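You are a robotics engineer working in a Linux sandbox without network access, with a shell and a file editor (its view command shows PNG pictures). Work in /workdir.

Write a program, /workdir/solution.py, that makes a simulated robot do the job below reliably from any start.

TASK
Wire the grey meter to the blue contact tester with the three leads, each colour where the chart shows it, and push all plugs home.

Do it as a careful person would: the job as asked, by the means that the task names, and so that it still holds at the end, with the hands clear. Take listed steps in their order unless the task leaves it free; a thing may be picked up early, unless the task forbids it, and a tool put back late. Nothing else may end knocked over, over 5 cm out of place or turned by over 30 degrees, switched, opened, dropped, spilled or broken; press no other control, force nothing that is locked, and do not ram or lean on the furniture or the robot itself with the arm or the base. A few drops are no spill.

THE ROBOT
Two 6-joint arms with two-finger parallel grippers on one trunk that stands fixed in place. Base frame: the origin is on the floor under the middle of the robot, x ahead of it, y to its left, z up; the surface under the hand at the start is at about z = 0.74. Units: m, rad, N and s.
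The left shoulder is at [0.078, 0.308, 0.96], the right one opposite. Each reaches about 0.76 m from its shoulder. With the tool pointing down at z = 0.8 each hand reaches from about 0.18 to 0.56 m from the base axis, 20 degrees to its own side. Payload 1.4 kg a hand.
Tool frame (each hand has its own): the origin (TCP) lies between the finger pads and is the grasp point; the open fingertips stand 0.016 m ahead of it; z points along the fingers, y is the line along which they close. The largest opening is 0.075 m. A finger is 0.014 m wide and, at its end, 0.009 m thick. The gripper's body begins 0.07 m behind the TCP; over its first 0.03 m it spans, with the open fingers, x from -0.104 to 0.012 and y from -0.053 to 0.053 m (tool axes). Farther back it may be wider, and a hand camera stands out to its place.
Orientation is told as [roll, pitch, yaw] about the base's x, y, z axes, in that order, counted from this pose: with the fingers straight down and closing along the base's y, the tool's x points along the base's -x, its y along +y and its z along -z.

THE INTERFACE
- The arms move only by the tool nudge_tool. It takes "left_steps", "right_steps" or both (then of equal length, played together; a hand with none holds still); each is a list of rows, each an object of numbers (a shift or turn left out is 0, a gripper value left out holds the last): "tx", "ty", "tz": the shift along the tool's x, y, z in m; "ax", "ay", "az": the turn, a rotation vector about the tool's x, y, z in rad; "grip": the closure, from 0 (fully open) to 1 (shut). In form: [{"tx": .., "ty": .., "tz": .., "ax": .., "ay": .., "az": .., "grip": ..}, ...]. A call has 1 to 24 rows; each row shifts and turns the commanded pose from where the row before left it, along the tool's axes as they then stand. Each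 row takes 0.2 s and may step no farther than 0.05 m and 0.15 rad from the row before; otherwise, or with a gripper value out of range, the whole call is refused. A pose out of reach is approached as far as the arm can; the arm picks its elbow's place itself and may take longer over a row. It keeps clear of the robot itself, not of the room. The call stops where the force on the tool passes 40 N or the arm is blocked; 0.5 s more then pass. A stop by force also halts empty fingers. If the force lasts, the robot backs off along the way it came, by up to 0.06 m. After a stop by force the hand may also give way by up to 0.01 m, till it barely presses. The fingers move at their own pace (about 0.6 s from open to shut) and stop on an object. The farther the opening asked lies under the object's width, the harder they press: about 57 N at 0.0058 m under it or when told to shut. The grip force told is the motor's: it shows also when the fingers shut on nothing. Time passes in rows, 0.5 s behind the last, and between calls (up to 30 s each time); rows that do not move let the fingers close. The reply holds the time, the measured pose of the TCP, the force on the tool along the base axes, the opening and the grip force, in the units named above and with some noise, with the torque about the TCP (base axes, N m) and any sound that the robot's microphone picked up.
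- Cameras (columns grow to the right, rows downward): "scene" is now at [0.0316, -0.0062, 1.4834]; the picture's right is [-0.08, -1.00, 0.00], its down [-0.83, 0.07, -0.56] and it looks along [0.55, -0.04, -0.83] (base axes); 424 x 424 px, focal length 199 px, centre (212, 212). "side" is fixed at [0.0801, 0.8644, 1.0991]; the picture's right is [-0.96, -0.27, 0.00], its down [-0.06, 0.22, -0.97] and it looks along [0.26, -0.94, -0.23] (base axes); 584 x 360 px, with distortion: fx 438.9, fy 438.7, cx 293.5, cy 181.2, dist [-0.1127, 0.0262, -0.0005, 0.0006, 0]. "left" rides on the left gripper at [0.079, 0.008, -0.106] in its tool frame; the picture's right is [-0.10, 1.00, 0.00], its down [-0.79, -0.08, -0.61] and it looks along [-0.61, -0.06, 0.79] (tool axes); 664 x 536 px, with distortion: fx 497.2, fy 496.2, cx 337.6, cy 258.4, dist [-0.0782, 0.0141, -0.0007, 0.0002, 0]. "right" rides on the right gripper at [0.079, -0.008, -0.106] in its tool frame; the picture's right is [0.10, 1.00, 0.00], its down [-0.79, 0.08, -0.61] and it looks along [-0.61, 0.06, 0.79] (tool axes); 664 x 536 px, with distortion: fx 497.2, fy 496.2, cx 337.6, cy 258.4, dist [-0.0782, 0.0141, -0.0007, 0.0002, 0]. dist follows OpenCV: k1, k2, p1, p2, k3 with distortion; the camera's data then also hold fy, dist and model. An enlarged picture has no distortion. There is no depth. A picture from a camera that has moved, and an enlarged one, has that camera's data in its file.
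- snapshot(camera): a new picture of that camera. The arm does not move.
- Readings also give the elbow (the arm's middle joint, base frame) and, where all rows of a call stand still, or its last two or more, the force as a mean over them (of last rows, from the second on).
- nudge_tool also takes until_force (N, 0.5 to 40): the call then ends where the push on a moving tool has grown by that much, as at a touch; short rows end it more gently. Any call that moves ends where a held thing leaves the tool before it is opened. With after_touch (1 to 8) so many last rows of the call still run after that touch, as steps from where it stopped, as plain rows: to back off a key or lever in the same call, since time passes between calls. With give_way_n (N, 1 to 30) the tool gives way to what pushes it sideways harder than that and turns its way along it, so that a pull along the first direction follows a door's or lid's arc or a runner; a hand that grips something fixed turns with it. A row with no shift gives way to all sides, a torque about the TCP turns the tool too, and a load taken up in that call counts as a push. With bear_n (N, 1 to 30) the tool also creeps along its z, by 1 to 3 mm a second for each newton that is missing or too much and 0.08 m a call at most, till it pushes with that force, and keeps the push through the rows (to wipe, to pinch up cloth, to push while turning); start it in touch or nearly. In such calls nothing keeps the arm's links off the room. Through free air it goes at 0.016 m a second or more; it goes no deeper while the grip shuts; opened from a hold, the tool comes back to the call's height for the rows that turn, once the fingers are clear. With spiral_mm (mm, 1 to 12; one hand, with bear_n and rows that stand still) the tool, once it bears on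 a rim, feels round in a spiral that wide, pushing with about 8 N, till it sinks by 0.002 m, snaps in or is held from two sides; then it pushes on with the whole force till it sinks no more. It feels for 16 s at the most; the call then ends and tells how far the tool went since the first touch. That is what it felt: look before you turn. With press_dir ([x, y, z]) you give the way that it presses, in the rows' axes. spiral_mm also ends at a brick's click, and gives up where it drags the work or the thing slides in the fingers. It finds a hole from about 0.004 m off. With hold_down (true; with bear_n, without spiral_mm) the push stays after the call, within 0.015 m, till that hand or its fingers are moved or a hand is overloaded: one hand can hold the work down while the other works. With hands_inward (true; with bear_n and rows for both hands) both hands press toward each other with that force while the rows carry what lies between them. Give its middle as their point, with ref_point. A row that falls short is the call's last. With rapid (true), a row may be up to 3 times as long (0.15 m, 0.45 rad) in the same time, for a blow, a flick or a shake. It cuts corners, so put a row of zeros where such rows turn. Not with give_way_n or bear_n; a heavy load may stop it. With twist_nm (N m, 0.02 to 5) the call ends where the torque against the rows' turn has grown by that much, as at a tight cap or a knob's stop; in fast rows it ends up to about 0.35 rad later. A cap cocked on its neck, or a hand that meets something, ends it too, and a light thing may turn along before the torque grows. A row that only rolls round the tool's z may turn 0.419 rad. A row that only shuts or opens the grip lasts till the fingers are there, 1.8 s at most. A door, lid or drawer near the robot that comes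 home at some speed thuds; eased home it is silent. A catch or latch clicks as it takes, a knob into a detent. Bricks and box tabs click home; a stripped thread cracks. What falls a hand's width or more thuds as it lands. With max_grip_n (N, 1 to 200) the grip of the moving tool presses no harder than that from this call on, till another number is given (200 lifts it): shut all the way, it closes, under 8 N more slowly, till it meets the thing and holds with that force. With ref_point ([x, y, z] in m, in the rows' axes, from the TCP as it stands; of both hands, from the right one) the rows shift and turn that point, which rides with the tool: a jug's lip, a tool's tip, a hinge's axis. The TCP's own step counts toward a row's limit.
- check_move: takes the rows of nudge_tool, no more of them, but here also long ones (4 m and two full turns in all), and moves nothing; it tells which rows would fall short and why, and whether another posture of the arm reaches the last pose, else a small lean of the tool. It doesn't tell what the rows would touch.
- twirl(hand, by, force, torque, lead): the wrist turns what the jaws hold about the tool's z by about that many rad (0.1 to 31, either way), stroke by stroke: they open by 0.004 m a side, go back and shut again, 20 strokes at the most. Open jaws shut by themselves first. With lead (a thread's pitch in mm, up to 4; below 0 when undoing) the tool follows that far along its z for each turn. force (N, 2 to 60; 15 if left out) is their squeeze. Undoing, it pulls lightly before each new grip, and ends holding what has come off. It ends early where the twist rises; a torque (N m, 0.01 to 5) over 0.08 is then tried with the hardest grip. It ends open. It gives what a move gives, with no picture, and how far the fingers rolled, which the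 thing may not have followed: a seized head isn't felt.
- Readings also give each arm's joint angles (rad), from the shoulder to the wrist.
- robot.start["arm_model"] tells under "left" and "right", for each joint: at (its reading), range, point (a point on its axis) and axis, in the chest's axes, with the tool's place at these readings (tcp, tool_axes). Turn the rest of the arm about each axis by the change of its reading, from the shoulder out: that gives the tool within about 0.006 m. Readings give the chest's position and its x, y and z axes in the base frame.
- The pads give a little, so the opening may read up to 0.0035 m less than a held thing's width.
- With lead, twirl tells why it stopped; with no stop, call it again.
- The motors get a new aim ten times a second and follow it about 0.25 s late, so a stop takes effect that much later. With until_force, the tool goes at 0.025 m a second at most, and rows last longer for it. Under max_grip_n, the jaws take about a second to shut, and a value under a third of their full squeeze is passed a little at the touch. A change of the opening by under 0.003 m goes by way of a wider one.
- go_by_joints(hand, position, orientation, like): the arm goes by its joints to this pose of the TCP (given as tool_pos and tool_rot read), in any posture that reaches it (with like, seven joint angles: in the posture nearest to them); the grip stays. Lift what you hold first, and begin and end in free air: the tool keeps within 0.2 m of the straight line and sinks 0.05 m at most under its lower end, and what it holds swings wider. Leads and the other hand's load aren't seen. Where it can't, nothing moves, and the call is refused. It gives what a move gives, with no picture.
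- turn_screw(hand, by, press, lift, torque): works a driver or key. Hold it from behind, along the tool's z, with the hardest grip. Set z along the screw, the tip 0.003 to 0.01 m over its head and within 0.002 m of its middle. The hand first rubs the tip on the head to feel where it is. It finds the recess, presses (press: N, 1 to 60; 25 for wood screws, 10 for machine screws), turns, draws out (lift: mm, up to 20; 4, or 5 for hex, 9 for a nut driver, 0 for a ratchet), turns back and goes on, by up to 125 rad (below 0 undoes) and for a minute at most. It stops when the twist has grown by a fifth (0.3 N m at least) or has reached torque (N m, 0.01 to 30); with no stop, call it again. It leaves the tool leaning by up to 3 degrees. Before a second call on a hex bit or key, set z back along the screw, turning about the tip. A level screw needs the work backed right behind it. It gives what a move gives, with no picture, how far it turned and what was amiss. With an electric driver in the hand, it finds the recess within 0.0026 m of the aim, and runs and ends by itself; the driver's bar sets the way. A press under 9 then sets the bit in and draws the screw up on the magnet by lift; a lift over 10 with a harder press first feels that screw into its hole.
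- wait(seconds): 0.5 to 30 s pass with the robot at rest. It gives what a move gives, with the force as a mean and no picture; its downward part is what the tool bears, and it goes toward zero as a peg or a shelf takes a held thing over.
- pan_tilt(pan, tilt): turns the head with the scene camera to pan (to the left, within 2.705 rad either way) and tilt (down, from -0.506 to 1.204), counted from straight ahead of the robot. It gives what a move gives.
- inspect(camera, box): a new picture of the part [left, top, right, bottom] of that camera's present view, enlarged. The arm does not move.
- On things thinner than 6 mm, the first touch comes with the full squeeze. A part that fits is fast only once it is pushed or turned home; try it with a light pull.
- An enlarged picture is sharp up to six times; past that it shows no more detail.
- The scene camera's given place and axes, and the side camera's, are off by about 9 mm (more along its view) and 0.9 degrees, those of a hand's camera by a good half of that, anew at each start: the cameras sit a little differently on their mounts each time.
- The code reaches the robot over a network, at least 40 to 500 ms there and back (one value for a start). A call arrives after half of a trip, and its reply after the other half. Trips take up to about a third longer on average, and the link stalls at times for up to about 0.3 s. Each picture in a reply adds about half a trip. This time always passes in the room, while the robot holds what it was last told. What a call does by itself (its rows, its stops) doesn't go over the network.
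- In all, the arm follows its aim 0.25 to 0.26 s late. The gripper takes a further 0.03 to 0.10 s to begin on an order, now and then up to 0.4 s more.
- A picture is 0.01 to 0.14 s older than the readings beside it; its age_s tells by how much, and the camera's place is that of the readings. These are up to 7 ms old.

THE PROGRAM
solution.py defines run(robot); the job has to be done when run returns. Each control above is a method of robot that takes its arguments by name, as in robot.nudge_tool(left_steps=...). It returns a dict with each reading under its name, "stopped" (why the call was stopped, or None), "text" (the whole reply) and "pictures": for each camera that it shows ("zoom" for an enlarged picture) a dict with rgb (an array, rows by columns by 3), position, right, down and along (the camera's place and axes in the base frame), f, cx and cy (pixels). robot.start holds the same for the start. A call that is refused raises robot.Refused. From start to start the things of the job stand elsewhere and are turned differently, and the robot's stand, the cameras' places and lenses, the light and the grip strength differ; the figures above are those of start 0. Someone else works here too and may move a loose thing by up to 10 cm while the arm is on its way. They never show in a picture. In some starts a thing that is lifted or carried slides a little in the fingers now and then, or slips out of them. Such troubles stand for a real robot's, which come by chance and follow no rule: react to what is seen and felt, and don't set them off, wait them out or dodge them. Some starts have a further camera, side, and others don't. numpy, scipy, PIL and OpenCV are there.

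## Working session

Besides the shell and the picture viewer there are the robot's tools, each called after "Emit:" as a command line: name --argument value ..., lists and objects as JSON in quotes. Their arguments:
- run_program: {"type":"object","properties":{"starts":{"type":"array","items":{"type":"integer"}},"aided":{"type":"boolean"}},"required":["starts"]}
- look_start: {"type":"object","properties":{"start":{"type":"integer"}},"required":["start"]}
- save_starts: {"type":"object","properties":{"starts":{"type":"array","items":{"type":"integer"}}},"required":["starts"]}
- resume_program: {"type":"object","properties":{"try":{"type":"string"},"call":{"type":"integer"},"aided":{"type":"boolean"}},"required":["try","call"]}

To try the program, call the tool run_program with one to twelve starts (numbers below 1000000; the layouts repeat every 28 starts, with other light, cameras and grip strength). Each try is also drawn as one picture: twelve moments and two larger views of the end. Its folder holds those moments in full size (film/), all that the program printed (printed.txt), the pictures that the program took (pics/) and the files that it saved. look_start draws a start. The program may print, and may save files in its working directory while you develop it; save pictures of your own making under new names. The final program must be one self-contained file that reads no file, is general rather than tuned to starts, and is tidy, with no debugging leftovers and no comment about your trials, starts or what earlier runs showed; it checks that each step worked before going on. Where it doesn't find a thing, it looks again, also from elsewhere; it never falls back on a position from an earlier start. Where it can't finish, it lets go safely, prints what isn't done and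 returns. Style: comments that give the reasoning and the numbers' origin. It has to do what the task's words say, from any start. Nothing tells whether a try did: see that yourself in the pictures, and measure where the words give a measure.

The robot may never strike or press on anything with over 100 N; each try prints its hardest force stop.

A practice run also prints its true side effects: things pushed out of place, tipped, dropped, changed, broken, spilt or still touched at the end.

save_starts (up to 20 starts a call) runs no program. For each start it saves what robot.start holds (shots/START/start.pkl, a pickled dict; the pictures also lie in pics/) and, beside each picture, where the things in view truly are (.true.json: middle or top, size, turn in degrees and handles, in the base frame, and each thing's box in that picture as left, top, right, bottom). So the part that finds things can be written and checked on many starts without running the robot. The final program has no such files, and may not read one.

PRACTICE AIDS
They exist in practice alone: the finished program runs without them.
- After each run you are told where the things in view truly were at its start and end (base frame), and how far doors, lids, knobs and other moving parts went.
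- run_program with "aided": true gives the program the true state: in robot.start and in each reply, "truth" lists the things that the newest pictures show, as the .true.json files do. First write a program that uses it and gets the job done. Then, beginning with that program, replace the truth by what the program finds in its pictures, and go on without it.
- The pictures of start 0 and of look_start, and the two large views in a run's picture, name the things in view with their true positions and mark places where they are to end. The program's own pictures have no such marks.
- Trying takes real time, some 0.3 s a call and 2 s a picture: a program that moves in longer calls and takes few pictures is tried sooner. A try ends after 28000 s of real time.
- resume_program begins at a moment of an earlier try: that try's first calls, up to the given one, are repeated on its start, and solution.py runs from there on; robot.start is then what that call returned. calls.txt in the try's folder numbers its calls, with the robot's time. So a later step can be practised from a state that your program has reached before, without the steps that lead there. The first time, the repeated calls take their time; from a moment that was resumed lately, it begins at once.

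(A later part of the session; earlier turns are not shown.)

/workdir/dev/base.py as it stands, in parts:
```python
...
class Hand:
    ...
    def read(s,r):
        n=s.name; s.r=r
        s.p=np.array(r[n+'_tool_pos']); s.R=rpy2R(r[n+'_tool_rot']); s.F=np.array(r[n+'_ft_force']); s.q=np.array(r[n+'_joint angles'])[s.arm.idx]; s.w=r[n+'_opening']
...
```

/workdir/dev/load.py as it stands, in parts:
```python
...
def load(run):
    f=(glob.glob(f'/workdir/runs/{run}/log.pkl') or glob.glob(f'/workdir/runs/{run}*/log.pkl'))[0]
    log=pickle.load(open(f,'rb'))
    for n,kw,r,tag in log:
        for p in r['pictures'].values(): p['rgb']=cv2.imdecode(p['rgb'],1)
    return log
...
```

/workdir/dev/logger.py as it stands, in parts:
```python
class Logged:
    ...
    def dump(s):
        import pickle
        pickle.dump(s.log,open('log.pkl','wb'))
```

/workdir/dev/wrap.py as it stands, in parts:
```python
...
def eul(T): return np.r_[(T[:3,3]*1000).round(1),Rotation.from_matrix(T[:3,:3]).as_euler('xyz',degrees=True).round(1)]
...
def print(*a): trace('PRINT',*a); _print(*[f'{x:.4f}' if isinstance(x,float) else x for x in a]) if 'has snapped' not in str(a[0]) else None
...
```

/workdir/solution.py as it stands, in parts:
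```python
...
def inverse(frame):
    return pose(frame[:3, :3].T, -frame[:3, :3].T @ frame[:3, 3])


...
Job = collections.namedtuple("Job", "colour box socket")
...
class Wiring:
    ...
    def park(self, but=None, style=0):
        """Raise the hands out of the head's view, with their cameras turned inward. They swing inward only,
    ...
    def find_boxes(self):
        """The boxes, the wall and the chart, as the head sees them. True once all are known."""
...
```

```bash
cd /workdir; sed -n 400,800p src/60_job.py
```

```text
        points = points[room.on_table(points) & (room.gaps(points + 0.07 * UP) > 8 * MM)]
        points = sorted(points, key=lambda point: (not self.ground.hides(point), np.linalg.norm(point)))
        for point in points if everywhere else filter(self.ground.hides, points):
            hand = min(self.able(), key=lambda hand: np.linalg.norm(hand.chain.points[0] - point))
            bearing = bearing_of(point - hand.chain.points[0])
            if any(np.linalg.norm(point - other) < 70 * MM for other in self.searched) \
                    or not room.lookouts(hand, point, bearing):
                continue
            self.searched.append(point)
            try:
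                self.park(but=hand)
                self.look_down(hand, point, bearing)
            except Trouble:           # the robot keeps its arms farther off its body than is reckoned here
                continue
            known = len(self.loose)
            self.note_plugs(Ground(hand.look(), point, 0.16, room, [hand]))
            trace("search", point, [(colour, round(score, 2), *eul(f)[[0, 1, 5]].round().tolist()) for score, colour, f, _ in self.loose[known:]])
            choice = self.choose(plug for plug in self.loose[known:] if everywhere or plug.colour in wanted)
            if choice:
                self.searched.pop()
                return choice
        return None

    def pick(self, job, plug, plan):
        """Take up the plug, after two closer looks. Returns the plan that was carried out."""
        hand, spot = plan.hand, plug
        hand.grip(plan.opening)
        self.look_down(hand, apply(plug, [-BODY / 2, 0, 0]), heading_of(plug @ skewed(plan.grasp, plan.skew) @ AHEAD))
        try:
            plug, ground = self.see_plug(hand, job.colour, plug, 45 * MM, 180)
        except Trouble:
            self.setbacks += [(spot, "absent", 1), (spot, "plug", 5), (spot, "carry", 5)]
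            raise
        for _ in range(2):
            plan = self.plan(job, plug, ground, [hand], ("plug", "carry"))
            if plan is None:
                break
            slide = way_out(ground.leads_at(plan.thing, job.colour)[0], plan.grasp)
            hand.grip(plan.opening)
            self.room.travel(hand, *above(plug @ skewed(plan.grasp, plan.skew), 30))
            plug, _ = self.see_plug(hand, job.colour, plug, 18 * MM, 20)
            trace("plan", plan.kind, plan.cost, plan.skew / DEG, eul(plan.grasp), "slide", slide * 1000, *[float(x[under_fingers(plan.grasp)].sum()) for x in ground.leads_at(plan.thing, job.colour)])
            if self.room.strain(hand, [plug @ skewed(plan.grasp, plan.skew)], plan.opening, 0) < np.inf:
                self.take(job, plug, plan, slide)
                return plan
        self.setbacks += [(spot, "plug", 8), (spot, "carry", 8)]
        raise Trouble(f"the fingers have no room at the {job.colour} plug")

    def take(self, job, plug, plan, slide):
        """Shut the fingers on the plug, slide it this far along itself if there is room, and lift it."""
        hand, askew = plan.hand, skewed(plan.grasp, plan.skew)
        high = hand.lower(plug @ askew, 0.5 * MM + GRIP_DEPTH + tip_height(plan.grasp))
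        if high > 8 * MM:
            raise Trouble(f"the fingers came down on something beside the {job.colour} plug")
        hand.grip(0)
        trace("grip", high * 1000, hand.opening * 1000, hand.force)
        by_flats = HOLDING[0] < hand.opening < HOLDING[1]
        if not (by_flats or (abs(plan.skew) > 45 * DEG and HOLDING[0] < hand.opening)):
            raise Trouble(f"the fingers did not get the {job.colour} plug")
        hand.held = hand.taken = inverse(plan.grasp if by_flats else askew)
        self.taken_at = hand.pose
        for length in slide * np.array([1, 0.7, 0.4] if slide else []):
            goal = shift(*length * plug[:3, 0] + 2 * MM * UP) @ hand.pose
            room, gap, _ = self.room.margins(hand, [goal], hand.opening, hand.held)
            if room[0] > 0.03 and gap[0] > 6 * MM:
                hand.move(goal, step=10 * MM, limit=SNAG)
                self.taken_at = shift(z=-2 * MM) @ goal
                break
        hand.move(*above(hand.pose, 45), limit=SNAG)
        if plan.kind == "plug":
            self.check_held(hand, job.colour)

    def check_held(self, hand, colour):
        """Measure how the plug sits in the fingers; it may have slid or slipped out."""
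        view = hand.look(around(hand.pose @ hand.held, 8 * MM))
        if hand.opening < HOLDING[0]:
            raise Trouble(f"the {colour} plug slipped out of the fingers")
        plug, fit = held_plug(view, hand.pose @ hand.held)
        if covered(view, plug, colour) > 0.15:
            trace("covered", covered(view, plug, colour))
            raise Caught(f"another lead lies between the fingers with the {colour} plug")
        # The picture tells the distance from the camera only to 2.5 mm. Unless the plug has slid, it sits at
        # the pads as it was taken: to 2.5 mm lengthwise, and to 1 mm in height, since the table was felt.
        pads = apply(inverse(hand.taken), [0, 0, 10 * MM]) * [1, 0, 0]
        slides = np.linspace(-6, 6, 49)[:, None] * MM * unit(apply(plug, [REAR, 0, 0]) - view.frame[:3, 3])
        off = (apply(inverse(hand.pose @ hand.taken), apply(plug, pads) + slides) - pads) / [2.5 * MM, 2.5 * MM, MM]
        costs = ((slides / (2.5 * MM)) ** 2).sum(1) + 4 * np.log1p((off ** 2).sum(1) / 4)
        hand.held = inverse(hand.pose) @ shift(*slides[costs.argmin()]) @ plug
        trace("held", eul(inverse(hand.held))[[0, 1, 2, 4]], "slide", (costs.argmin() - 24) / 4, fit, covered(view, plug, colour))

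    def lay_down(self, hand, job):
        """Lay the held plug on a bare part of the table, from where it can be plugged in."""
        room, places = self.room, []
        lean = np.arctan2(hand.held[2, 0], abs(hand.held[0, 0]))
        for x, y, heading in itertools.product((-0.05, -0.08, -0.11), np.arange(-0.3, 0.31, 0.03), range(-120, 121, 20)):
            spot = room.middle @ level([x, y, FLAT], heading * DEG)
            # A plug that has slid in the fingers must not make the hand lean more than the camera allows.
            target = spot @ pose(turn([0, max(lean - 45 * DEG, 0), 0])) @ inverse(hand.held)
            lowest = min(tip_height(target), apply(target @ hand.held, BODY_CORNERS)[:, 2].min())
            cost = 20 * self.ground.litter(spot, (-50, 15), (-25, 25)) + abs(heading) / 60 + 4 * distance(spot, hand.pose)
            places.append((cost, spot, above(shift(z=TABLE + 0.5 * MM - lowest) @ target, 35, 0), hand))
        target = self.best_place(job, places)
        if target is None:
            raise Trouble("there is no free place for the plug")
        self.set_down(hand, target)

    def set_down(self, hand, target):
        self.room.travel(hand, *above(target, 35))
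        hand.lower(target)
        self.release(hand)

    def release(self, hand):
        hand.grip(max(hand.opening, HOLDING[1]) + 12 * MM)
        hand.held = None
        hand.move(*above(hand.pose, 35))

    def drag(self, job, plug, plan):
        """Draw a plug that the fingers cannot get at over the table by its lead, gently held."""
        hand, piece = plan.hand, plan.thing
        hand.grip(plan.opening)
        self.look_down(hand, piece[:3, 3], heading_of(piece @ skewed(plan.grasp, plan.skew) @ AHEAD))
        ground = Ground(hand.look(around(piece @ shift(BODY / 2), 45 * MM)), piece[:3, 3], 80 * MM, self.room, [hand])
        plan = NO_PLAN
        for along in (0, -15, 15, -30):
            found = ground.lead_at(job.colour, [piece @ level([along * MM, side * MM, 0], bend * DEG) @ shift(7 * MM)
                                                for side in range(-18, 19) for bend in range(-30, 31, 10)])
            if found is not None:
                plan = min(plan, self.dragging(job.colour, found @ shift(-7 * MM), ground, [hand], abs(along) / 30),
                           key=cost_of)
        if plan is NO_PLAN:
            raise Trouble(f"the hand finds no place to take the {job.colour} lead")
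        piece, target, places = plan.thing, plan.thing @ skewed(plan.grasp, plan.skew), []
        per_metre = -15 if self.ground.hides(plug[:3, 3]) else 5      # a plug out of sight may lie far behind
        for length, bend in itertools.product(np.arange(0.04, 0.17, 0.02), np.arange(-75, 76, 15) * DEG):
            # The plug trails the hand, so it ends on the line from the hand to where it lies now.
            way = -length * turn(UP * bend) @ piece[:3, 0]
            end = piece[:3, 3] + way
            ahead = unit((plug[:3, 3] - end) * [1, 1, 0])
            spot = level(end + ahead * distance(plug, piece) + UP * (FLAT - CABLE), bearing_of(ahead))
            if self.room.on_table(end) and self.room.gaps(np.linspace(plug[:3, 3], spot[:3, 3], 9)).min() > 0:
                places.append((per_metre * length + abs(bend) + 10 * self.ground.litter(spot, (-40, -10), (-22, 22)), spot,
                               [shift(*way * share + UP * 10 * MM) @ target for share in (0.3, 0.6, 1)], hand))
        goal = self.best_place(job, places)
        if goal is None:
            raise Trouble(f"there is no room to draw the {job.colour} lead")
        hand.grip(plan.opening)
        self.room.travel(hand, *above(target, 25))
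        high = hand.lower(target, 0.3 * MM)
        hand.grip(1.2 * MM)                                   # some 15 N on the 4 mm lead
        trace("drag", high * 1000, hand.opening * 1000, eul(target), eul(goal), plan.cost)
        for _ in range(4):
            if not 1.8 * MM < hand.opening < 5.5 * MM:
                raise Trouble(f"the fingers do not have the {job.colour} lead alone")
            with contextlib.suppress(Slipped):                # also said of a lead that only shifts in the fingers
                hand.move(shift(z=goal[2, 3] + high - hand.pose[2, 3]) @ hand.pose)
                hand.move(shift(z=high) @ goal, step=10 * MM, limit=SNAG)
                break
        self.release(hand)

    # ------------------------------------------------------------ plugging in

    def see_socket(self, hand, job, reach):
        """Level the hand on the face. If the box was moved, which is more than the readings are off from
        posture to posture, bring its frame up to date instead and return True."""
        box, face = self.room.boxes[job.box], self.room.faces[job.box]
        view = hand.look()
        seen = face.track(view, box, reach)
        if seen is None:
            seen = face.search(view, box)
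            seen = None if seen is None else face.track(view, seen, 12 * MM)
        if seen is None:
            raise Trouble(f"the {job.box}'s face is not in sight")
        trace("face", eul(inverse(box) @ seen))
        moved = job.box in self.shifted or np.hypot(*(seen - box)[:2, 3]) > 18 * MM
        if moved:
            self.room.boxes[job.box] = level([*seen[:2, 3], SOCKET_Z], heading_of(seen))
            self.shifted.discard(job.box)
        hand.level_on(seen, self.room.boxes[job.box])
        return moved

    def come_before(self, hand, job, grasp):
        """Bring the hand before and above the socket, and look at the face; again if the box was moved."""
        for reach in (20 * MM, 10 * MM):
            self.room.travel(hand, self.room.socket(job) @ shift(-35 * MM, 0, 40 * MM) @ grasp)
            if not self.see_socket(hand, job, reach):
                break

    def line_up(self, hand, job):
        """The frame along whose x the held plug goes in. It is the socket's, unless the plug has tipped in the
        fingers so that the hand would have no room: the pin has some degrees of play in its hole."""
        options = []
        for pitch in range(-4, 5):
            socket = self.room.socket(job) @ pose(turn([0, pitch * DEG, 0]))
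            poses = [socket @ shift(-back * MM) @ inverse(hand.held) for back in (28, 11)]
            room, gap, height = (margin.min() for margin in self.room.margins(hand, poses, hand.opening))
            if room > 0.03 and gap > 0 and height > 10 * MM:
                options.append((abs(pitch) / 2 + max(4 - gap / MM, 0), socket))
        if not options:
            raise Trouble(f"the {job.colour} plug cannot go in as it is held")
        trace("line", eul(inverse(self.room.socket(job)) @ min(options, key=cost_of)[1])[4], min(options, key=cost_of)[0])
        return min(options, key=cost_of)[1]

    def push(self, hand, job, socket, sweep=()):
        """Push the plug along this frame's x, harder where it does not go on, until it snaps home or the fingers
        are at the face. It slides with 5 to 10 N and snaps at about 14 N; with 21 N a box may turn. A pin that
        stands on the rim is first led to each of the heights (mm) in sweep. Returns where the body's front stands
        before the face (0 is home)."""
        def place():
            return (inverse(socket) @ hand.pose @ hand.held)[:3, 3]
        grasp, force, sweep, up = inverse(hand.held), 2, list(sweep), 0.0
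        # Under load the readings run some 2 mm ahead of the fingers.
        deepest = min(2 * MM - overhang(inverse(self.room.socket(job)) @ socket @ grasp, job.box), 4 * MM)
        lead, depth = (hand.aim - hand.read)[:3, 3], place()[0]
        while not hand.snapped and depth < deepest:
            against, *aside = -hand.force @ socket[:3, :3]
            if max(force + 4, against) > (18.5 if depth > ENTERED else 14) or np.hypot(*aside) > 16:
                break
            goal = socket @ shift(depth + MM, 0, up)
            hand.press(goal @ grasp, goal[:3, 3], socket[:3, 0] * force, lead)
            trace("push", force, place() * 1000, socket[:3, :3].T @ hand.force, "snap" * hand.snapped)
            stuck = place()[0] - depth < 0.8 * MM
            if stuck and sweep and force > 3 and not hand.snapped:
                # By now a pin that has found its hole is 4 mm in. The joints' play lets the loaded hand stand up
                # to 3 mm aside, which only a picture shows.
                self.see_socket(hand, job, 6 * MM)
                trace("seek", place() * 1000, sweep)
                up, sweep, stuck = (sweep[0] * MM, sweep[1:], False) if place()[0] < ENTERED else (up, [], True)
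            depth = place()[0]
            if depth < ENTERED:                               # not yet in the hole: keep the pin before it
                lead = lead - 0.5 * socket[:3, 1:3] @ (place()[1:] - [0, up])
            force += 1.5 * stuck
        goal = socket @ shift(depth)
        hand.press(goal @ grasp, goal[:3, 3], np.zeros(3), lead)
        trace("relax", place() * 1000, socket[:3, :3].T @ hand.force)
        return depth

    def draw_out(self, hand, job):
        """Straight back, in case the pin is in its hole."""
        hand.move(shift(*-25 * MM * self.room.socket(job)[:3, 0]) @ hand.pose, step=5 * MM)

    def plug_in(self, hand, job):
        def station(socket, back):
            return socket @ shift(-back * MM) @ inverse(hand.held)
        self.come_before(hand, job, inverse(hand.held))
        self.check_held(hand, job.colour)
        hand.move(station(self.line_up(hand, job), 28), limit=SNAG)
        self.see_socket(hand, job, 10 * MM)
        hand.snapped = False
        try:
            # The hole takes a pin from about 1.5 mm off. The camera looks along the plug from above, so it
            # tells left from right well and the height less well: if the pin stands on the rim, try that.
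            for up in (0, 0, -2, 2):
                hand.settle(station(self.line_up(hand, job), 21), MM)
                self.check_held(hand, job.colour)
                self.see_socket(hand, job, 6 * MM)
                socket = shift(z=up * MM) @ self.line_up(hand, job)
                hand.settle(station(socket, 17), 0.5 * MM)
                depth = self.push(hand, job, socket, (0, 0, 0, -2, 0, 2, 0))
                if hand.snapped or (depth > ENTERED and self.stays_in(hand, job)):
                    break
            else:
                raise Trouble(f"the {job.colour} plug does not go into its socket")
        except Trouble:
            if not hand.snapped:
                self.draw_out(hand, job)
                raise
        self.push_home(hand, job, (inverse(self.room.socket(job)) @ hand.pose @ hand.held)[0, 3])

    def stays_in(self, hand, job):
        """Whether the pictures show the pin so far in its hole that the fingers may let go. A pin that stands
        on the rim lets the hand go on too, by tipping the plug."""
        self.check_held(hand, job.colour)
        self.see_socket(hand, job, 6 * MM)
        plug = inverse(self.room.socket(job)) @ hand.pose @ hand.held
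        trace("stays", eul(plug))
        return plug[0, 3] > 5 * MM - PIN and np.hypot(*plug[1:3, 3]) < 2.5 * MM and abs(plug[2, 0]) < 6 * DEG

    def push_home(self, hand, job, depth):
        """Until the plug, which stands in its socket at this depth, has snapped home: take it farther back
        and push again. Then let go and rise."""
        try:
            for _ in range(3):
                if hand.snapped:
                    break
                hand.grip(OPENING)
                hand.held = None
                self.see_socket(hand, job, 6 * MM)
                plan = self.pushing(job, [hand])
                plug = plan.thing @ shift(min(depth, -2 * MM))
                hand.settle(plug @ plan.grasp, 0.7 * MM)
                hand.grip(0)
                trace("regrip", hand.opening * 1000, eul(plan.grasp), depth * 1000, plan.cost)
                if hand.opening < 2 * CABLE:
                    raise Trouble(f"the fingers missed the {job.colour} plug in its socket")
                hand.held = hand.taken = inverse(hand.pose) @ plug
                depth = self.push(hand, job, plan.thing)
            if not hand.snapped:
                raise Trouble(f"the {job.colour} plug does not snap home")
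        except Trouble:
            if not hand.snapped:
                self.draw_out(hand, job)
                raise
        hand.grip(OPENING)
        hand.held = None
        self.room.seated.add(job)
        print(f"The {job.colour} plug has snapped into the {job.box}'s socket {job.socket + 1}.")
        hand.move(shift(*-12 * MM * self.room.socket(job)[:3, 0] + 45 * MM * UP) @ hand.pose, step=10 * MM)

    def take_up_again(self, job, plan):
        """Go back to a plug that stands in its socket, between 2 and 10 mm short of home, and push it home."""
        hand, depth = plan.hand, -6 * MM
        hand.grip(OPENING)
        self.come_before(hand, job, plan.grasp)
        for height in (25 * MM, 0):
            hand.move(self.room.socket(job) @ shift(depth, 0, height) @ plan.grasp, limit=SNAG)
            self.see_socket(hand, job, 10 * MM)
        hand.snapped, self.taken_at = False, None
        self.push_home(hand, job, depth)

    # ------------------------------------------------------------ the whole

    def let_go(self, hand, job, caught):
        """After a trouble: lay down what the hand still holds, and free the fingers. What is caught goes back
        to where it came from."""
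        ways = [lambda: self.lay_down(hand, job)]
        if self.taken_at is not None:
            ways.append(lambda: self.set_down(hand, self.taken_at))
        for way in ways[::-1] if caught else ways:
            if hand.held is not None and hand.opening > 2 * CABLE:
                try:
                    way()
                except Trouble as trouble:
                    print(f"Laying the plug down did not work: {trouble}.")
        if hand.shut:
            self.release(hand)

    def attempt(self, job, plug, plan):
        """Carry out a plan. What did not work at this plug costs more the next time, so that other ways are
        tried in turn."""
        trace("JOB", tuple(job), plan.hand.side, eul(plug), plan.kind, plan.cost)
        self.park(but=plan.hand)
        try:
            if plan.kind == "drag":
                self.drag(job, plug, plan)
            elif plan.kind == "push":
                self.take_up_again(job, plan)
            elif self.pick(job, plug, plan).kind == "carry":
                self.lay_down(plan.hand, job)
            else:
                self.plug_in(plan.hand, job)
        except Exception as trouble:      # a fit that breaks down on an odd picture is a trouble like any other
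            print(f"Trying again: {trouble}.")
            trace("EXC", "" if isinstance(trouble, Trouble) else traceback.format_exc())
            caught = isinstance(trouble, Caught) and plan.hand.opening > HOLDING[0]
            self.setbacks.append((plug, "plug", 8 * caught))
            self.let_go(plan.hand, job, caught)
        finally:
            self.setbacks.append((plug, plan.kind, 3 * (job not in self.room.seated)))

    def next_step(self):
        """(job, plug, plan) to go on with; None if nothing more can be done."""
        for job in self.begun:
            plan = self.pushing(job, self.able())
            if plan.cost + self.setback(plan.thing, "push") < 12:     # three or four tries
                return job, plan.thing, plan
        if not self.open_jobs():
            return None
        # A hidden plug comes first, before other leads are laid over it.
        choice = (self.missing() and self.search(False)) or self.choose(self.loose)
        # What no hand gets at is drawn out by its lead, from where that runs out of the head's sight.
        choice = choice or self.choose(
            (Loose(0.75, colour, end, self.ground) for colour in {job.colour for job in self.open_jobs()}
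             for end in self.ground.lost_ends(colour)
             if self.setback(end, "drag") < 9 and all(distance(end, self.room.socket(job)) > 0.1 for job in self.jobs)),
            ("drag",))
        if not choice:
            self.searched = []
        return choice or self.search(True)

    def work(self):
        if not self.get_ready():
            print("Not done: the boxes or the chart were not found, so nothing is wired.")
            return
        for _ in range(self.ROUNDS):
            try:
                self.survey()
                choice = self.next_step()
                if choice is None:
                    break
                self.attempt(*choice)
            except Exception as trouble:
                print(f"Looking again: {trouble}.")
                trace("EXC", "" if isinstance(trouble, Trouble) else traceback.format_exc())
        for job in self.jobs:
            if job not in self.room.seated:
                print(f"Not done: the {job.colour} plug is not home in the {job.box}'s socket {job.socket + 1}.")


def run(robot):
    Wiring(robot).work()
```

```bash
cd /workdir; cat build.sh dev/logger.py dev/wrap.py dev/load.py dev/lib.py dev/ed.py tmp/t.py; ls runs | tail -20; df -h . | tail -1
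```

```text
#!/bin/sh
cd /workdir; cat src/[0-9]*.py dev/logger.py dev/wrap.py > solution.py; python3 -m py_compile solution.py
class Logged:
    """development only: keeps every reply"""
    def __init__(s,robot):
        s._r=robot; s.start=robot.start; s.Refused=robot.Refused; s.log=[]; s.tag=''; s._keep('start',{},robot.start)
    def _keep(s,name,kw,r):
        import cv2
        q={k:v for k,v in r.items() if k!='pictures'}
        q['pictures']={c:{**p,'rgb':cv2.imencode('.png',p['rgb'])[1]} for c,p in r.get('pictures',{}).items()}
        s.log.append((name,kw,q,s.tag))
    def __getattr__(s,name):
        def f(**kw):
            r=getattr(s._r,name)(**kw); s._keep(name,kw,r); return r
        return f
    def dump(s):
        import pickle
        pickle.dump(s.log,open('log.pkl','wb'))


# ---- development wrapper
import pickle,time,traceback
_R=[None]; _T=[]; RES=[]
def eul(T): return np.r_[(T[:3,3]*1000).round(1),Rotation.from_matrix(T[:3,:3]).as_euler('xyz',degrees=True).round(1)]
def trace(*a):
    s=' '.join(f'{x:.2f}' if isinstance(x,float) else str(x) for x in a)
    _T.append(f'[{len(_R[0].log)-1}] '+s)
_look=Hand.look
def _look2(self,at=None):
    import sys
    _R[0].tag=sys._getframe(1).f_code.co_name
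    v=_look(self,at); _R[0].log[-1][2]['state']=dict(frame=v.frame,pose=self.pose,held=self.held,opening=self.opening,tilt=self.tilt,offset=self.offset,side=self.side,boxes=dict(_R[1].room.boxes),job=_R[2]); _R[0].tag=''; return v
Hand.look=_look2
_pick=Wiring.pick
def _pick2(self,job,plug,plan):
    _R[2]=tuple(job); return _pick(self,job,plug,plan)
Wiring.pick=_pick2
_print=print
def print(*a): trace('PRINT',*a); _print(*[f'{x:.4f}' if isinstance(x,float) else x for x in a]) if 'has snapped' not in str(a[0]) else None
def run(robot):
    np.set_printoptions(suppress=True,linewidth=200,precision=1)
    robot=Logged(robot); W=Wiring(robot); _R[:]=[robot,W,None]; t=time.process_time()
    try: W.work()
    except Exception: _print(traceback.format_exc()[-700:])
    finally:
        _print('seated',len(W.room.seated),'cpu %.0f'%(time.process_time()-t)); robot.dump(); open('trace.txt','w').write('\n'.join(_T)+'\n')
        pickle.dump(dict(front=W.room.front,boxes=W.room.boxes,wall=W.room.wall,middle=W.room.middle,head=W.head_error,res=RES,faces={k:f.__dict__ for k,f in W.room.faces.items()}),open('room.pkl','wb'))
import pickle,cv2,glob,numpy as np
np.set_printoptions(suppress=True,linewidth=200,precision=4)
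def load(run):
    f=(glob.glob(f'/workdir/runs/{run}/log.pkl') or glob.glob(f'/workdir/runs/{run}*/log.pkl'))[0]
    log=pickle.load(open(f,'rb'))
    for n,kw,r,tag in log:
        for p in r['pictures'].values(): p['rgb']=cv2.imdecode(p['rgb'],1)
    return log
def mont(ims,cols,w,out='/workdir/tmp/a.png',labels=None):
    o=[]
    for k,i in enumerate(ims):
        if i.ndim==2: i=np.dstack([i]*3)
        i=np.clip(i,0,255).astype(np.uint8); s=w/i.shape[1]
        i=cv2.resize(i,(w,int(round(i.shape[0]*s))),interpolation=cv2.INTER_AREA if s<1 else cv2.INTER_CUBIC)
        cv2.putText(i,str(labels[k] if labels else k),(3,14),0,0.5,(255,0,255),1); o.append(i)
    while len(o)%cols: o.append(np.zeros_like(o[0][:1]))
    rows=[]
    for i in range(0,len(o),cols):
        h=max(j.shape[0] for j in o[i:i+cols]); rows.append(np.hstack([np.pad(j,((0,h-j.shape[0]),(0,0),(0,0))) for j in o[i:i+cols]]))
    cv2.imwrite(out,np.vstack(rows)[:,:,::-1])
import sys,json,time,pickle,glob; sys.path.insert(0,'/workdir/dev')
from load import *
for f in sorted(glob.glob('/workdir/src/[1-9]*.py')): exec(compile(open(f).read(),f,'exec'))
def start(s): return pickle.load(open(f'/workdir/shots/{s}/start.pkl','rb'))
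def things(s):
    th={}
    for c in ['scene','side','left','right']:
        for x in json.load(open(f'/workdir/shots/{s}/pics/000_{c}.true.json'))['things']:
            if 'lead' not in x['name']: th[(x['name'],tuple(np.round(x['centre'],2)))]=x
    return [x for k,x in sorted(th.items())]
def eul(T): return np.r_[(T[:3,3]*1000).round(1),Rotation.from_matrix(T[:3,:3]).as_euler('xyz',degrees=True).round(1)]
def line3(im,v,a,b,col=(0,255,0),k=1):
    p=(v.pixels(np.linspace(a,b,12))+.5)*k-.5
    cv2.polylines(im,[np.round(p*8).astype(np.int32)],False,col,1,cv2.LINE_AA,3)
class Replay:
    """feeds logged picture replies from index i on"""
    def __init__(s,log,i): s.log=log; s.i=i; s.start=log[0][2]
    def __getattr__(s,name):
        def f(**kw):
            n,k,r,t=s.log[s.i]; s.i+=1; assert n==name,(n,name); return r
        return f
def mosaic(log,i):
    """the head mosaic that begins with the snapshot at index i"""
    view=View(log[i][2]['pictures']['scene'])
    view.rgb=cv2.resize(view.rgb,None,fx=4,fy=4)
    view.size,view.focal,view.centre=view.size*4,view.focal*4,view.centre*4+1.5
    i+=1
    while i<len(log) and log[i][0]=='inspect' and log[i][1]['camera']=='scene':
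        tile=View(log[i][2]['pictures']['zoom']); scale=view.focal/tile.focal
        cv2.warpAffine(tile.rgb,np.c_[np.diag(scale),view.centre-scale*tile.centre],tuple(map(int,view.size)),view.rgb,borderMode=cv2.BORDER_TRANSPARENT); i+=1
    return view
def surveys(log): return [i for i,(n,k,r,t) in enumerate(log) if n=='snapshot' and k['camera']=='scene' and i+1<len(log) and log[i+1][0]=='inspect']
def room_of(run,log):
    d=pickle.load(open(f'/workdir/runs/{run}/room.pkl','rb'))
    rb=Replay(log,0); hands=[Hand(rb,s) for s in('left','right')]; room=Room(hands)
    room.boxes,room.wall,room.middle,room.front=d['boxes'],d['wall'],d['middle'],d.get('front',-0.28)
    for k,v in d['faces'].items(): room.faces[k]=Face.__new__(Face); room.faces[k].__dict__=v
    return room,hands,d['head']
np.set_printoptions(suppress=True,linewidth=200,precision=2)
def trace(*a): print(*a)
RES=[]
JOBS=[Job('red','meter',0),Job('red','tester',1),Job('yellow','meter',1),Job('yellow','tester',3),Job('black','meter',3),Job('black','tester',0)]
def wiring_at(run,call,log=None):
    """the program's state at a survey that ended at this call, as far as the log tells"""
    import re
    log=log or load(run); room,hands,head=room_of(run,log)
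    W=Wiring(Replay(log,0)); W.room=room; W.hands=[h for h in hands if h.side in [g.side for g in W.hands]]; W.jobs=list(JOBS); W.head_error=head
    for k in range(call+1):
        st=log[k][2].get('state')
        if 'left_opening' in log[k][2]:
            for h in hands: h.note(log[k][2])
        if st:
            h=hands[st['side']=='right']; h.tilt,h.offset,h.levelled=st['tilt'],st.get('offset',UP*st.get('sag',0)),True; h.mount=inverse(st['pose'])@st['frame']
            if len(st['boxes'])==2: room.boxes=dict(st['boxes'])
    for l in open(f'/workdir/runs/{run}/trace.txt'):
        m=re.match(r"\[(\d+)\] PRINT The (\w+) plug has snapped into the (\w+)'s socket (\d)",l)
        if m and int(m[1])<=call: room.seated.add(Job(m[2],m[3],int(m[4])-1))
    i=max(s for s in surveys(log) if s<=call); v=mosaic(log,i); v.frame=shift(*-head)@v.frame
    W.ground=Ground(v,(room.middle@shift(-0.05))[:3,3],0.5,room,W.hands); W.note_plugs(W.ground)
    return W,log
def sub(f,a,b,n=1):
    f='/workdir/src/'+f; s=open(f).read(); assert s.count(a)>=1,(f,a); assert n==0 or s.count(a)==n,(f,a,s.count(a)); open(f,'w').write(s.replace(a,b))
def between(f,a,b,new):
    """replace from the start of a up to (not including) b"""
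    f='/workdir/src/'+f; s=open(f).read(); i=s.index(a); j=s.index(b,i) if b else len(s); open(f,'w').write(s[:i]+new+s[j:])
import sys,re
run=sys.argv[1]; a=int(sys.argv[2]) if len(sys.argv)>2 else 0; b=int(sys.argv[3]) if len(sys.argv)>3 else 10**6
skip=sys.argv[4].split(',') if len(sys.argv)>4 else ['seated','face','relax','held']
P=[]
def flush():
    if P: print(f'[{P[0][0]}] pushes {len(P)}: from {P[0][2]} to {P[-1][2]} F {P[-1][1]} {P[-1][3]}'); P.clear()
for l in open(f'/workdir/runs/{run}/trace.txt'):
    l=re.sub(r'np\.float\d+\(([^)]*)\)',r'\1',l.rstrip()); l=re.sub(r' +',' ',l).replace('[ ','[').replace("'","").replace('.0,',',').replace('.0)',')')
    m=re.match(r'\[(\d+)\] (\w+)',l)
    if not m or not a<=int(m[1])<=b: continue
    if m[2]=='push' and 'allpush' not in skip:
        q=re.match(r'\[(\d+)\] push (\S+) (\[.*?\]) (.*)',l); P.append(q.groups()); continue
    flush()
    if m[2] not in skip: print(l[:250])
flush()
017_start44
017_start46
017_start47
017_start48
018_start50
018_start53
018_start54
018_start55
018_start64
018_start66
018_start75
018_start76
019_start28
019_start32
019_start35
019_start37
019_start78
019_start83
019_start92
019_start94
/dev/vda        252G  2.3G   79G   3% /
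```

```bash
cd /workdir; cp -r src tmp/src_019
python3 - <<'E'
s=open('dev/logger.py').read()
s=s.replace("""        pickle.dump(s.log,open('log.pkl','wb'))""","""        b=pickle.dumps(s.log); n=25*10**6
        for i in range(0,len(b),n): open('log%02d.part'%(i//n),'wb').write(b[i:i+n])""")
open('dev/logger.py','w').write(s)
s=open('dev/load.py').read()
s=s.replace("""    f=(glob.glob(f'/workdir/runs/{run}/log.pkl') or glob.glob(f'/workdir/runs/{run}*/log.pkl'))[0]
    log=pickle.load(open(f,'rb'))""","""    log=pickle.loads(b''.join(open(f,'rb').read() for f in sorted(glob.glob(f'/workdir/runs/{run}/log*.part'))))""")
open('dev/load.py','w').write(s)
open('dev/ready.py','w').write('''
def _work(self):
    self.park()
    ok=self.find_boxes()
    print(ok,self.jobs==[Job('red','meter',0),Job('red','tester',1),Job('yellow','meter',1),Job('yellow','tester',3),Job('black','meter',3),Job('black','tester',0)],eul(inverse(self.room.middle)@self.room.wall)[1],self.room.front)
Wiring.work=_work
''')
open('build.sh','w').write('''#!/bin/sh
cd /workdir; cat src/[0-9]*.py dev/logger.py dev/wrap.py $1 > solution.py; python3 -m py_compile solution.py
''')
E
./build.sh dev/ready.py; ls runs/019_start32; cat dev/truth.py | head -40
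```

```text
calls.txt
film.png
printed.txt
room.pkl
solution.py
trace.txt
def truth_wiring(s):
    """a Wiring whose room is the truth of this start"""
    class R: pass
    r=R(); r.start=start(s); W=Wiring(r); room=W.room; W.jobs=list(JOBS); W.plugs=[]
    for t in things(s):
        h=(t['yaw']+90)*DEG
        if 'plug' in t['name']: W.plugs.append((t['name'].split()[0],level([*t['centre'][:2],TABLE+FLAT],h)@shift(14*MM)))
        for n in('meter','tester'):
            if n in t['name']: room.boxes[n]=level([*t['centre'][:2],SOCKET_Z],h)@shift(-65*MM)
    if 'meter' not in room.boxes: room.boxes['meter']=room.boxes['tester']@shift(0,.235); print(s,'no meter')
    m,t=room.boxes['meter'],room.boxes['tester']; mid=level([*(m+t)[:2,3]/2,TABLE],heading_of(m+t))
    room.middle=level(mid[:3,3],{1:-45,16:-48,20:-45,24:-45,8:48}.get(s,0)*DEG); room.wall=room.middle@shift(y=-.385); room.front=-0.27; W.wall_seen=0
    for h in W.hands: h.levelled=True; h.opening=OPENING
    return W
```

Emit:
run_program --starts '[32,60,88,116,101,102,103,104,105,106,107,108]' --aided true

```text
start 32: the program ran to its end; ended at 16 s after 9 calls; force stops 0; side effects: none; picture: runs/020_start32/film.png
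truly, at the start (base frame, m): black test lead middle [0.36, -0.126, 0.743]; black plug middle [0.444, 0.074, 0.747], turned -94.0 degrees; black plug middle [0.415, -0.336, 0.747], turned -93.0 degrees; yellow test lead middle [0.347, -0.018, 0.743]; yellow plug middle [0.49, 0.212, 0.747], turned -97.0 degrees; yellow plug middle [0.4, -0.28, 0.747], turned -98.0 degrees; red test lead middle [0.352, -0.184, 0.743]; red plug middle [0.47, 0.121, 0.747], turned -79.0 degrees; red plug middle [0.498, -0.466, 0.747], turned -87.0 degrees; blue contact tester middle [0.6, -0.255, 0.789], turned -90.0 degrees; grey meter middle [0.599, -0.027, 0.798], turned -90.0 degrees
truly, at the end (base frame, m): black test lead middle [0.36, -0.126, 0.743]; black plug middle [0.444, 0.074, 0.747], turned -94.0 degrees; black plug middle [0.415, -0.336, 0.747], turned -93.0 degrees; yellow test lead middle [0.347, -0.018, 0.743]; yellow plug middle [0.49, 0.212, 0.747], turned -97.0 degrees; yellow plug middle [0.4, -0.28, 0.747], turned -98.0 degrees; red test lead middle [0.352, -0.184, 0.743]; red plug middle [0.47, 0.121, 0.747], turned -79.0 degrees; red plug middle [0.498, -0.466, 0.747], turned -87.0 degrees
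True True -700.0000 -0.2840
seated 0 cpu 4

start 60: the program ran to its end; ended at 15 s after 13 calls; force stops 0; side effects: none; picture: runs/020_start60/film.png
truly, at the start (base frame, m): black test lead middle [0.36, -0.126, 0.743]; black plug middle [0.444, 0.074, 0.747], turned -94.0 degrees; black plug middle [0.415, -0.336, 0.747], turned -93.0 degrees; yellow test lead middle [0.347, -0.018, 0.743]; yellow plug middle [0.49, 0.212, 0.747], turned -97.0 degrees; yellow plug middle [0.4, -0.28, 0.747], turned -98.0 degrees; red test lead middle [0.352, -0.184, 0.743]; red plug middle [0.47, 0.121, 0.747], turned -79.0 degrees; red plug middle [0.498, -0.466, 0.747], turned -87.0 degrees; blue contact tester middle [0.6, -0.255, 0.789], turned -90.0 degrees
truly, at the end (base frame, m): black test lead middle [0.36, -0.126, 0.743]; black plug middle [0.444, 0.074, 0.747], turned -94.0 degrees; black plug middle [0.415, -0.336, 0.747], turned -93.0 degrees; yellow test lead middle [0.347, -0.018, 0.743]; yellow plug middle [0.49, 0.212, 0.747], turned -97.0 degrees; yellow plug middle [0.4, -0.28, 0.747], turned -98.0 degrees; red test lead middle [0.352, -0.184, 0.743]; red plug middle [0.47, 0.121, 0.747], turned -79.0 degrees; red plug middle [0.498, -0.466, 0.747], turned -87.0 degrees
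True True -381.0000 -0.2800
seated 0 cpu 4

start 88: the program ran to its end; ended at 15 s after 9 calls; force stops 0; side effects: none; picture: runs/020_start88/film.png
truly, at the start (base frame, m): black test lead middle [0.36, -0.126, 0.743]; black plug middle [0.444, 0.074, 0.747], turned -94.0 degrees; black plug middle [0.415, -0.336, 0.747], turned -93.0 degrees; yellow test lead middle [0.347, -0.018, 0.743]; yellow plug middle [0.49, 0.212, 0.747], turned -97.0 degrees; yellow plug middle [0.4, -0.28, 0.747], turned -98.0 degrees; red test lead middle [0.352, -0.184, 0.743]; red plug middle [0.47, 0.121, 0.747], turned -79.0 degrees; red plug middle [0.498, -0.466, 0.747], turned -87.0 degrees; blue contact tester middle [0.6, -0.255, 0.789], turned -90.0 degrees; grey meter middle [0.599, -0.027, 0.798], turned -90.0 degrees
truly, at the end (base frame, m): black test lead middle [0.36, -0.126, 0.743]; black plug middle [0.444, 0.074, 0.747], turned -94.0 degrees; black plug middle [0.415, -0.336, 0.747], turned -93.0 degrees; yellow test lead middle [0.347, -0.018, 0.743]; yellow plug middle [0.49, 0.212, 0.747], turned -97.0 degrees; yellow plug middle [0.4, -0.28, 0.747], turned -98.0 degrees; red test lead middle [0.352, -0.184, 0.743]; red plug middle [0.47, 0.121, 0.747], turned -79.0 degrees; red plug middle [0.498, -0.466, 0.747], turned -87.0 degrees
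True True -387.0000 -0.2780
seated 0 cpu 4

start 116: the program ran to its end; ended at 15 s after 9 calls; force stops 0; side effects: none; picture: runs/020_start116/film.png
truly, at the start (base frame, m): black test lead middle [0.36, -0.126, 0.743]; black plug middle [0.444, 0.074, 0.747], turned -94.0 degrees; black plug middle [0.415, -0.336, 0.747], turned -93.0 degrees; yellow test lead middle [0.347, -0.018, 0.743]; yellow plug middle [0.49, 0.212, 0.747], turned -97.0 degrees; yellow plug middle [0.4, -0.28, 0.747], turned -98.0 degrees; red test lead middle [0.352, -0.184, 0.743]; red plug middle [0.47, 0.121, 0.747], turned -79.0 degrees; red plug middle [0.498, -0.466, 0.747], turned -87.0 degrees; blue contact tester middle [0.6, -0.255, 0.789], turned -90.0 degrees
truly, at the end (base frame, m): black test lead middle [0.36, -0.126, 0.743]; black plug middle [0.444, 0.074, 0.747], turned -94.0 degrees; black plug middle [0.415, -0.336, 0.747], turned -93.0 degrees; yellow test lead middle [0.347, -0.018, 0.743]; yellow plug middle [0.49, 0.212, 0.747], turned -97.0 degrees; yellow plug middle [0.4, -0.28, 0.747], turned -98.0 degrees; red test lead middle [0.352, -0.184, 0.743]; red plug middle [0.47, 0.121, 0.747], turned -79.0 degrees; red plug middle [0.498, -0.466, 0.747], turned -87.0 degrees
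True True -383.0000 -0.2740
seated 0 cpu 4

start 101: the program ran to its end; ended at 19 s after 13 calls; force stops 0; side effects: none; picture: runs/020_start101/film.png
truly, at the start (base frame, m): black test lead middle [0.4, -0.169, 0.743]; black plug middle [0.446, 0.044, 0.747], turned -82.0 degrees; black plug middle [0.5, -0.362, 0.747], turned -82.0 degrees; yellow test lead middle [0.316, -0.096, 0.742]; yellow plug middle [0.441, 0.144, 0.747], turned -95.0 degrees; yellow plug middle [0.397, -0.354, 0.747], turned -95.0 degrees; red test lead middle [0.302, -0.101, 0.742]; red plug middle [0.458, 0.182, 0.747], turned -95.0 degrees; red plug middle [0.407, -0.406, 0.747], turned -95.0 degrees; blue contact tester middle [0.546, -0.215, 0.789], turned -95.0 degrees; grey meter middle [0.565, 0.031, 0.798], turned -85.0 degrees
truly, at the end (base frame, m): black test lead middle [0.4, -0.169, 0.743]; black plug middle [0.446, 0.044, 0.747], turned -82.0 degrees; black plug middle [0.5, -0.362, 0.747], turned -82.0 degrees; yellow test lead middle [0.316, -0.096, 0.742]; yellow plug middle [0.441, 0.144, 0.747], turned -95.0 degrees; yellow plug middle [0.397, -0.354, 0.747], turned -95.0 degrees; red test lead middle [0.302, -0.101, 0.742]; red plug middle [0.458, 0.182, 0.747], turned -95.0 degrees; red plug middle [0.407, -0.406, 0.747], turned -95.0 degrees
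True True -391.0000 -0.2840
seated 0 cpu 4

start 102: the program ran to its end; ended at 11 s after 8 calls; force stops 0; side effects: none; picture: runs/020_start102/film.png
truly, at the start (base frame, m): black test lead middle [0.385, -0.059, 0.743]; black plug middle [0.52, 0.113, 0.747], turned -107.0 degrees; black plug middle [0.391, -0.273, 0.747], turned -106.0 degrees; yellow test lead middle [0.392, -0.169, 0.743]; yellow plug middle [0.543, 0.052, 0.747], turned -103.0 degrees; yellow plug middle [0.432, -0.435, 0.747], turned -106.0 degrees; red test lead middle [0.374, -0.256, 0.743]; red plug middle [0.45, 0.049, 0.747], turned -81.0 degrees; red plug middle [0.55, -0.532, 0.747], turned -82.0 degrees; blue contact tester middle [0.562, -0.313, 0.789], turned -85.0 degrees; grey meter middle [0.542, -0.082, 0.798], turned -91.0 degrees
truly, at the end (base frame, m): black test lead middle [0.385, -0.059, 0.743]; black plug middle [0.52, 0.113, 0.747], turned -107.0 degrees; black plug middle [0.391, -0.273, 0.747], turned -106.0 degrees; yellow test lead middle [0.392, -0.169, 0.743]; yellow plug middle [0.543, 0.052, 0.747], turned -103.0 degrees; yellow plug middle [0.432, -0.435, 0.747], turned -106.0 degrees; red test lead middle [0.374, -0.256, 0.743]; red plug middle [0.45, 0.049, 0.747], turned -81.0 degrees; red plug middle [0.55, -0.532, 0.747], turned -82.0 degrees
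True True -381.0000 -0.2820
seated 0 cpu 4

start 103: the program ran to its end; ended at 15 s after 9 calls; force stops 0; side effects: none; picture: runs/020_start103/film.png
truly, at the start (base frame, m): black test lead middle [0.306, -0.101, 0.744]; black plug middle [0.389, 0.104, 0.747], turned -90.0 degrees; black plug middle [0.372, -0.305, 0.747], turned -91.0 degrees; yellow test lead middle [0.38, -0.218, 0.743]; yellow plug middle [0.389, 0.057, 0.747], turned -76.0 degrees; yellow plug middle [0.51, -0.428, 0.747], turned -76.0 degrees; red test lead middle [0.306, -0.099, 0.742]; red plug middle [0.391, 0.211, 0.747], turned -81.0 degrees; red plug middle [0.481, -0.372, 0.747], turned -81.0 degrees; blue contact tester middle [0.558, -0.221, 0.789], turned -105.0 degrees; grey meter middle [0.539, 0.014, 0.798], turned -88.0 degrees
truly, at the end (base frame, m): black test lead middle [0.306, -0.101, 0.744]; black plug middle [0.389, 0.104, 0.747], turned -90.0 degrees; black plug middle [0.372, -0.305, 0.747], turned -91.0 degrees; yellow test lead middle [0.38, -0.218, 0.743]; yellow plug middle [0.389, 0.057, 0.747], turned -76.0 degrees; yellow plug middle [0.51, -0.428, 0.747], turned -76.0 degrees; red test lead middle [0.306, -0.099, 0.742]; red plug middle [0.391, 0.211, 0.747], turned -81.0 degrees; red plug middle [0.481, -0.372, 0.747], turned -81.0 degrees
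True True -700.0000 -0.3020
seated 0 cpu 5

start 104: the program ran to its end; ended at 12 s after 8 calls; force stops 0; side effects: none; picture: runs/020_start104/film.png
truly, at the start (base frame, m): black test lead middle [0.278, -0.267, 0.743]; black plug middle [0.474, -0.175, 0.747], turned -135.0 degrees; black plug middle [0.184, -0.464, 0.747], turned -135.0 degrees; yellow test lead middle [0.305, -0.194, 0.742]; yellow plug middle [0.549, -0.048, 0.747], turned -118.0 degrees; yellow plug middle [0.252, -0.444, 0.747], turned -121.0 degrees; red test lead middle [0.384, -0.313, 0.744]; red plug middle [0.722, -0.23, 0.747], turned -142.0 degrees; red plug middle [0.255, -0.592, 0.747], turned -142.0 degrees; blue contact tester middle [0.368, -0.521, 0.789], turned -139.0 degrees; grey meter middle [0.569, -0.381, 0.798], turned -127.0 degrees
truly, at the end (base frame, m): black test lead middle [0.278, -0.267, 0.743]; black plug middle [0.474, -0.175, 0.747], turned -135.0 degrees; black plug middle [0.184, -0.464, 0.747], turned -135.0 degrees; yellow test lead middle [0.305, -0.194, 0.742]; yellow plug middle [0.549, -0.048, 0.747], turned -118.0 degrees; yellow plug middle [0.252, -0.444, 0.747], turned -121.0 degrees; red test lead middle [0.384, -0.313, 0.744]; red plug middle [0.722, -0.23, 0.747], turned -142.0 degrees
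True True -387.0000 -0.2780
seated 0 cpu 4

start 105: the program ran to its end; ended at 15 s after 10 calls; force stops 0; side effects: none; picture: runs/020_start105/film.png
truly, at the start (base frame, m): black test lead middle [0.306, -0.03, 0.743]; black plug middle [0.389, 0.172, 0.747], turned -93.0 degrees; black plug middle [0.37, -0.238, 0.747], turned -93.0 degrees; yellow test lead middle [0.284, -0.042, 0.742]; yellow plug middle [0.397, 0.204, 0.747], turned -92.0 degrees; yellow plug middle [0.376, -0.296, 0.747], turned -92.0 degrees; red test lead middle [0.268, -0.028, 0.742]; red plug middle [0.425, 0.255, 0.747], turned -95.0 degrees; red plug middle [0.373, -0.333, 0.747], turned -95.0 degrees; blue contact tester middle [0.536, -0.152, 0.789], turned -92.0 degrees
truly, at the end (base frame, m): black test lead middle [0.306, -0.03, 0.743]; black plug middle [0.389, 0.172, 0.747], turned -93.0 degrees; black plug middle [0.37, -0.238, 0.747], turned -93.0 degrees; yellow test lead middle [0.284, -0.042, 0.742]; yellow plug middle [0.397, 0.204, 0.747], turned -92.0 degrees; yellow plug middle [0.376, -0.296, 0.747], turned -92.0 degrees; red test lead middle [0.268, -0.028, 0.742]; red plug middle [0.425, 0.255, 0.747], turned -95.0 degrees; red plug middle [0.373, -0.333, 0.747], turned -95.0 degrees
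True True -393.0000 -0.2600
seated 0 cpu 4

start 106: the program ran to its end; ended at 16 s after 10 calls; force stops 0; side effects: none; picture: runs/020_start106/film.png
truly, at the start (base frame, m): black test lead middle [0.291, -0.099, 0.743]; black plug middle [0.353, 0.112, 0.747], turned -85.0 degrees; black plug middle [0.376, -0.3, 0.747], turned -87.0 degrees; yellow test lead middle [0.268, -0.087, 0.742]; yellow plug middle [0.391, 0.158, 0.747], turned -89.0 degrees; yellow plug middle [0.369, -0.342, 0.747], turned -93.0 degrees; red test lead middle [0.401, -0.09, 0.742]; red plug middle [0.534, 0.209, 0.747], turned -90.0 degrees; red plug middle [0.529, -0.381, 0.747], turned -90.0 degrees; blue contact tester middle [0.545, -0.221, 0.789], turned -101.0 degrees; grey meter middle [0.539, 0.029, 0.798], turned -83.0 degrees
truly, at the end (base frame, m): black test lead middle [0.291, -0.099, 0.743]; black plug middle [0.353, 0.112, 0.747], turned -85.0 degrees; black plug middle [0.376, -0.3, 0.747], turned -87.0 degrees; yellow test lead middle [0.268, -0.087, 0.742]; yellow plug middle [0.391, 0.158, 0.747], turned -89.0 degrees; yellow plug middle [0.369, -0.342, 0.747], turned -93.0 degrees; red test lead middle [0.401, -0.09, 0.742]; red plug middle [0.534, 0.209, 0.747], turned -90.0 degrees; red plug middle [0.529, -0.381, 0.747], turned -90.0 degrees
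True True -377.0000 -0.2660
seated 0 cpu 4

start 107: the program ran to its end; ended at 15 s after 9 calls; force stops 0; side effects: none; picture: runs/020_start107/film.png
truly, at the start (base frame, m): black test lead middle [0.349, -0.037, 0.743]; black plug middle [0.447, 0.149, 0.747], turned -103.0 degrees; black plug middle [0.389, -0.255, 0.747], turned -103.0 degrees; yellow test lead middle [0.31, 0.06, 0.743]; yellow plug middle [0.397, 0.319, 0.747], turned -85.0 degrees; yellow plug middle [0.439, -0.176, 0.747], turned -85.0 degrees; red test lead middle [0.285, -0.039, 0.739]; red plug middle [0.346, 0.275, 0.747], turned -77.0 degrees; red plug middle [0.477, -0.299, 0.747], turned -78.0 degrees; blue contact tester middle [0.572, -0.153, 0.789], turned -91.0 degrees; grey meter middle [0.618, 0.067, 0.798], turned -90.0 degrees
truly, at the end (base frame, m): black test lead middle [0.349, -0.037, 0.743]; black plug middle [0.447, 0.149, 0.747], turned -103.0 degrees; black plug middle [0.389, -0.255, 0.747], turned -103.0 degrees; yellow test lead middle [0.31, 0.06, 0.743]; yellow plug middle [0.397, 0.319, 0.747], turned -85.0 degrees; yellow plug middle [0.439, -0.176, 0.747], turned -85.0 degrees; red test lead middle [0.285, -0.039, 0.739]; red plug middle [0.346, 0.275, 0.747], turned -77.0 degrees; red plug middle [0.477, -0.299, 0.747], turned -78.0 degrees
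True True -385.0000 -0.2720
seated 0 cpu 4

start 108: the program ran to its end; ended at 10 s after 8 calls; force stops 0; side effects: none; picture: runs/020_start108/film.png
truly, at the start (base frame, m): black test lead middle [0.403, -0.282, 0.743]; black plug middle [0.616, -0.233, 0.747], turned -147.0 degrees; black plug middle [0.271, -0.455, 0.747], turned -147.0 degrees; yellow test lead middle [0.264, -0.266, 0.743]; yellow plug middle [0.504, -0.14, 0.747], turned -130.0 degrees; yellow plug middle [0.179, -0.523, 0.747], turned -132.0 degrees; red test lead middle [0.284, -0.311, 0.742]; red plug middle [0.566, -0.153, 0.747], turned -127.0 degrees; red plug middle [0.213, -0.625, 0.747], turned -127.0 degrees; blue contact tester middle [0.381, -0.531, 0.789], turned -136.0 degrees
truly, at the end (base frame, m): black test lead middle [0.403, -0.282, 0.743]; black plug middle [0.616, -0.233, 0.747], turned -147.0 degrees; black plug middle [0.271, -0.455, 0.747], turned -147.0 degrees; yellow test lead middle [0.264, -0.266, 0.743]; yellow plug middle [0.504, -0.14, 0.747], turned -130.0 degrees; yellow plug middle [0.179, -0.523, 0.747], turned -132.0 degrees; red test lead middle [0.284, -0.311, 0.742]; red plug middle [0.566, -0.153, 0.747], turned -127.0 degrees; red plug middle [0.213, -0.625, 0.747], turned -127.0 degrees
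True True -387.0000 -0.2660
seated 0 cpu 4
```

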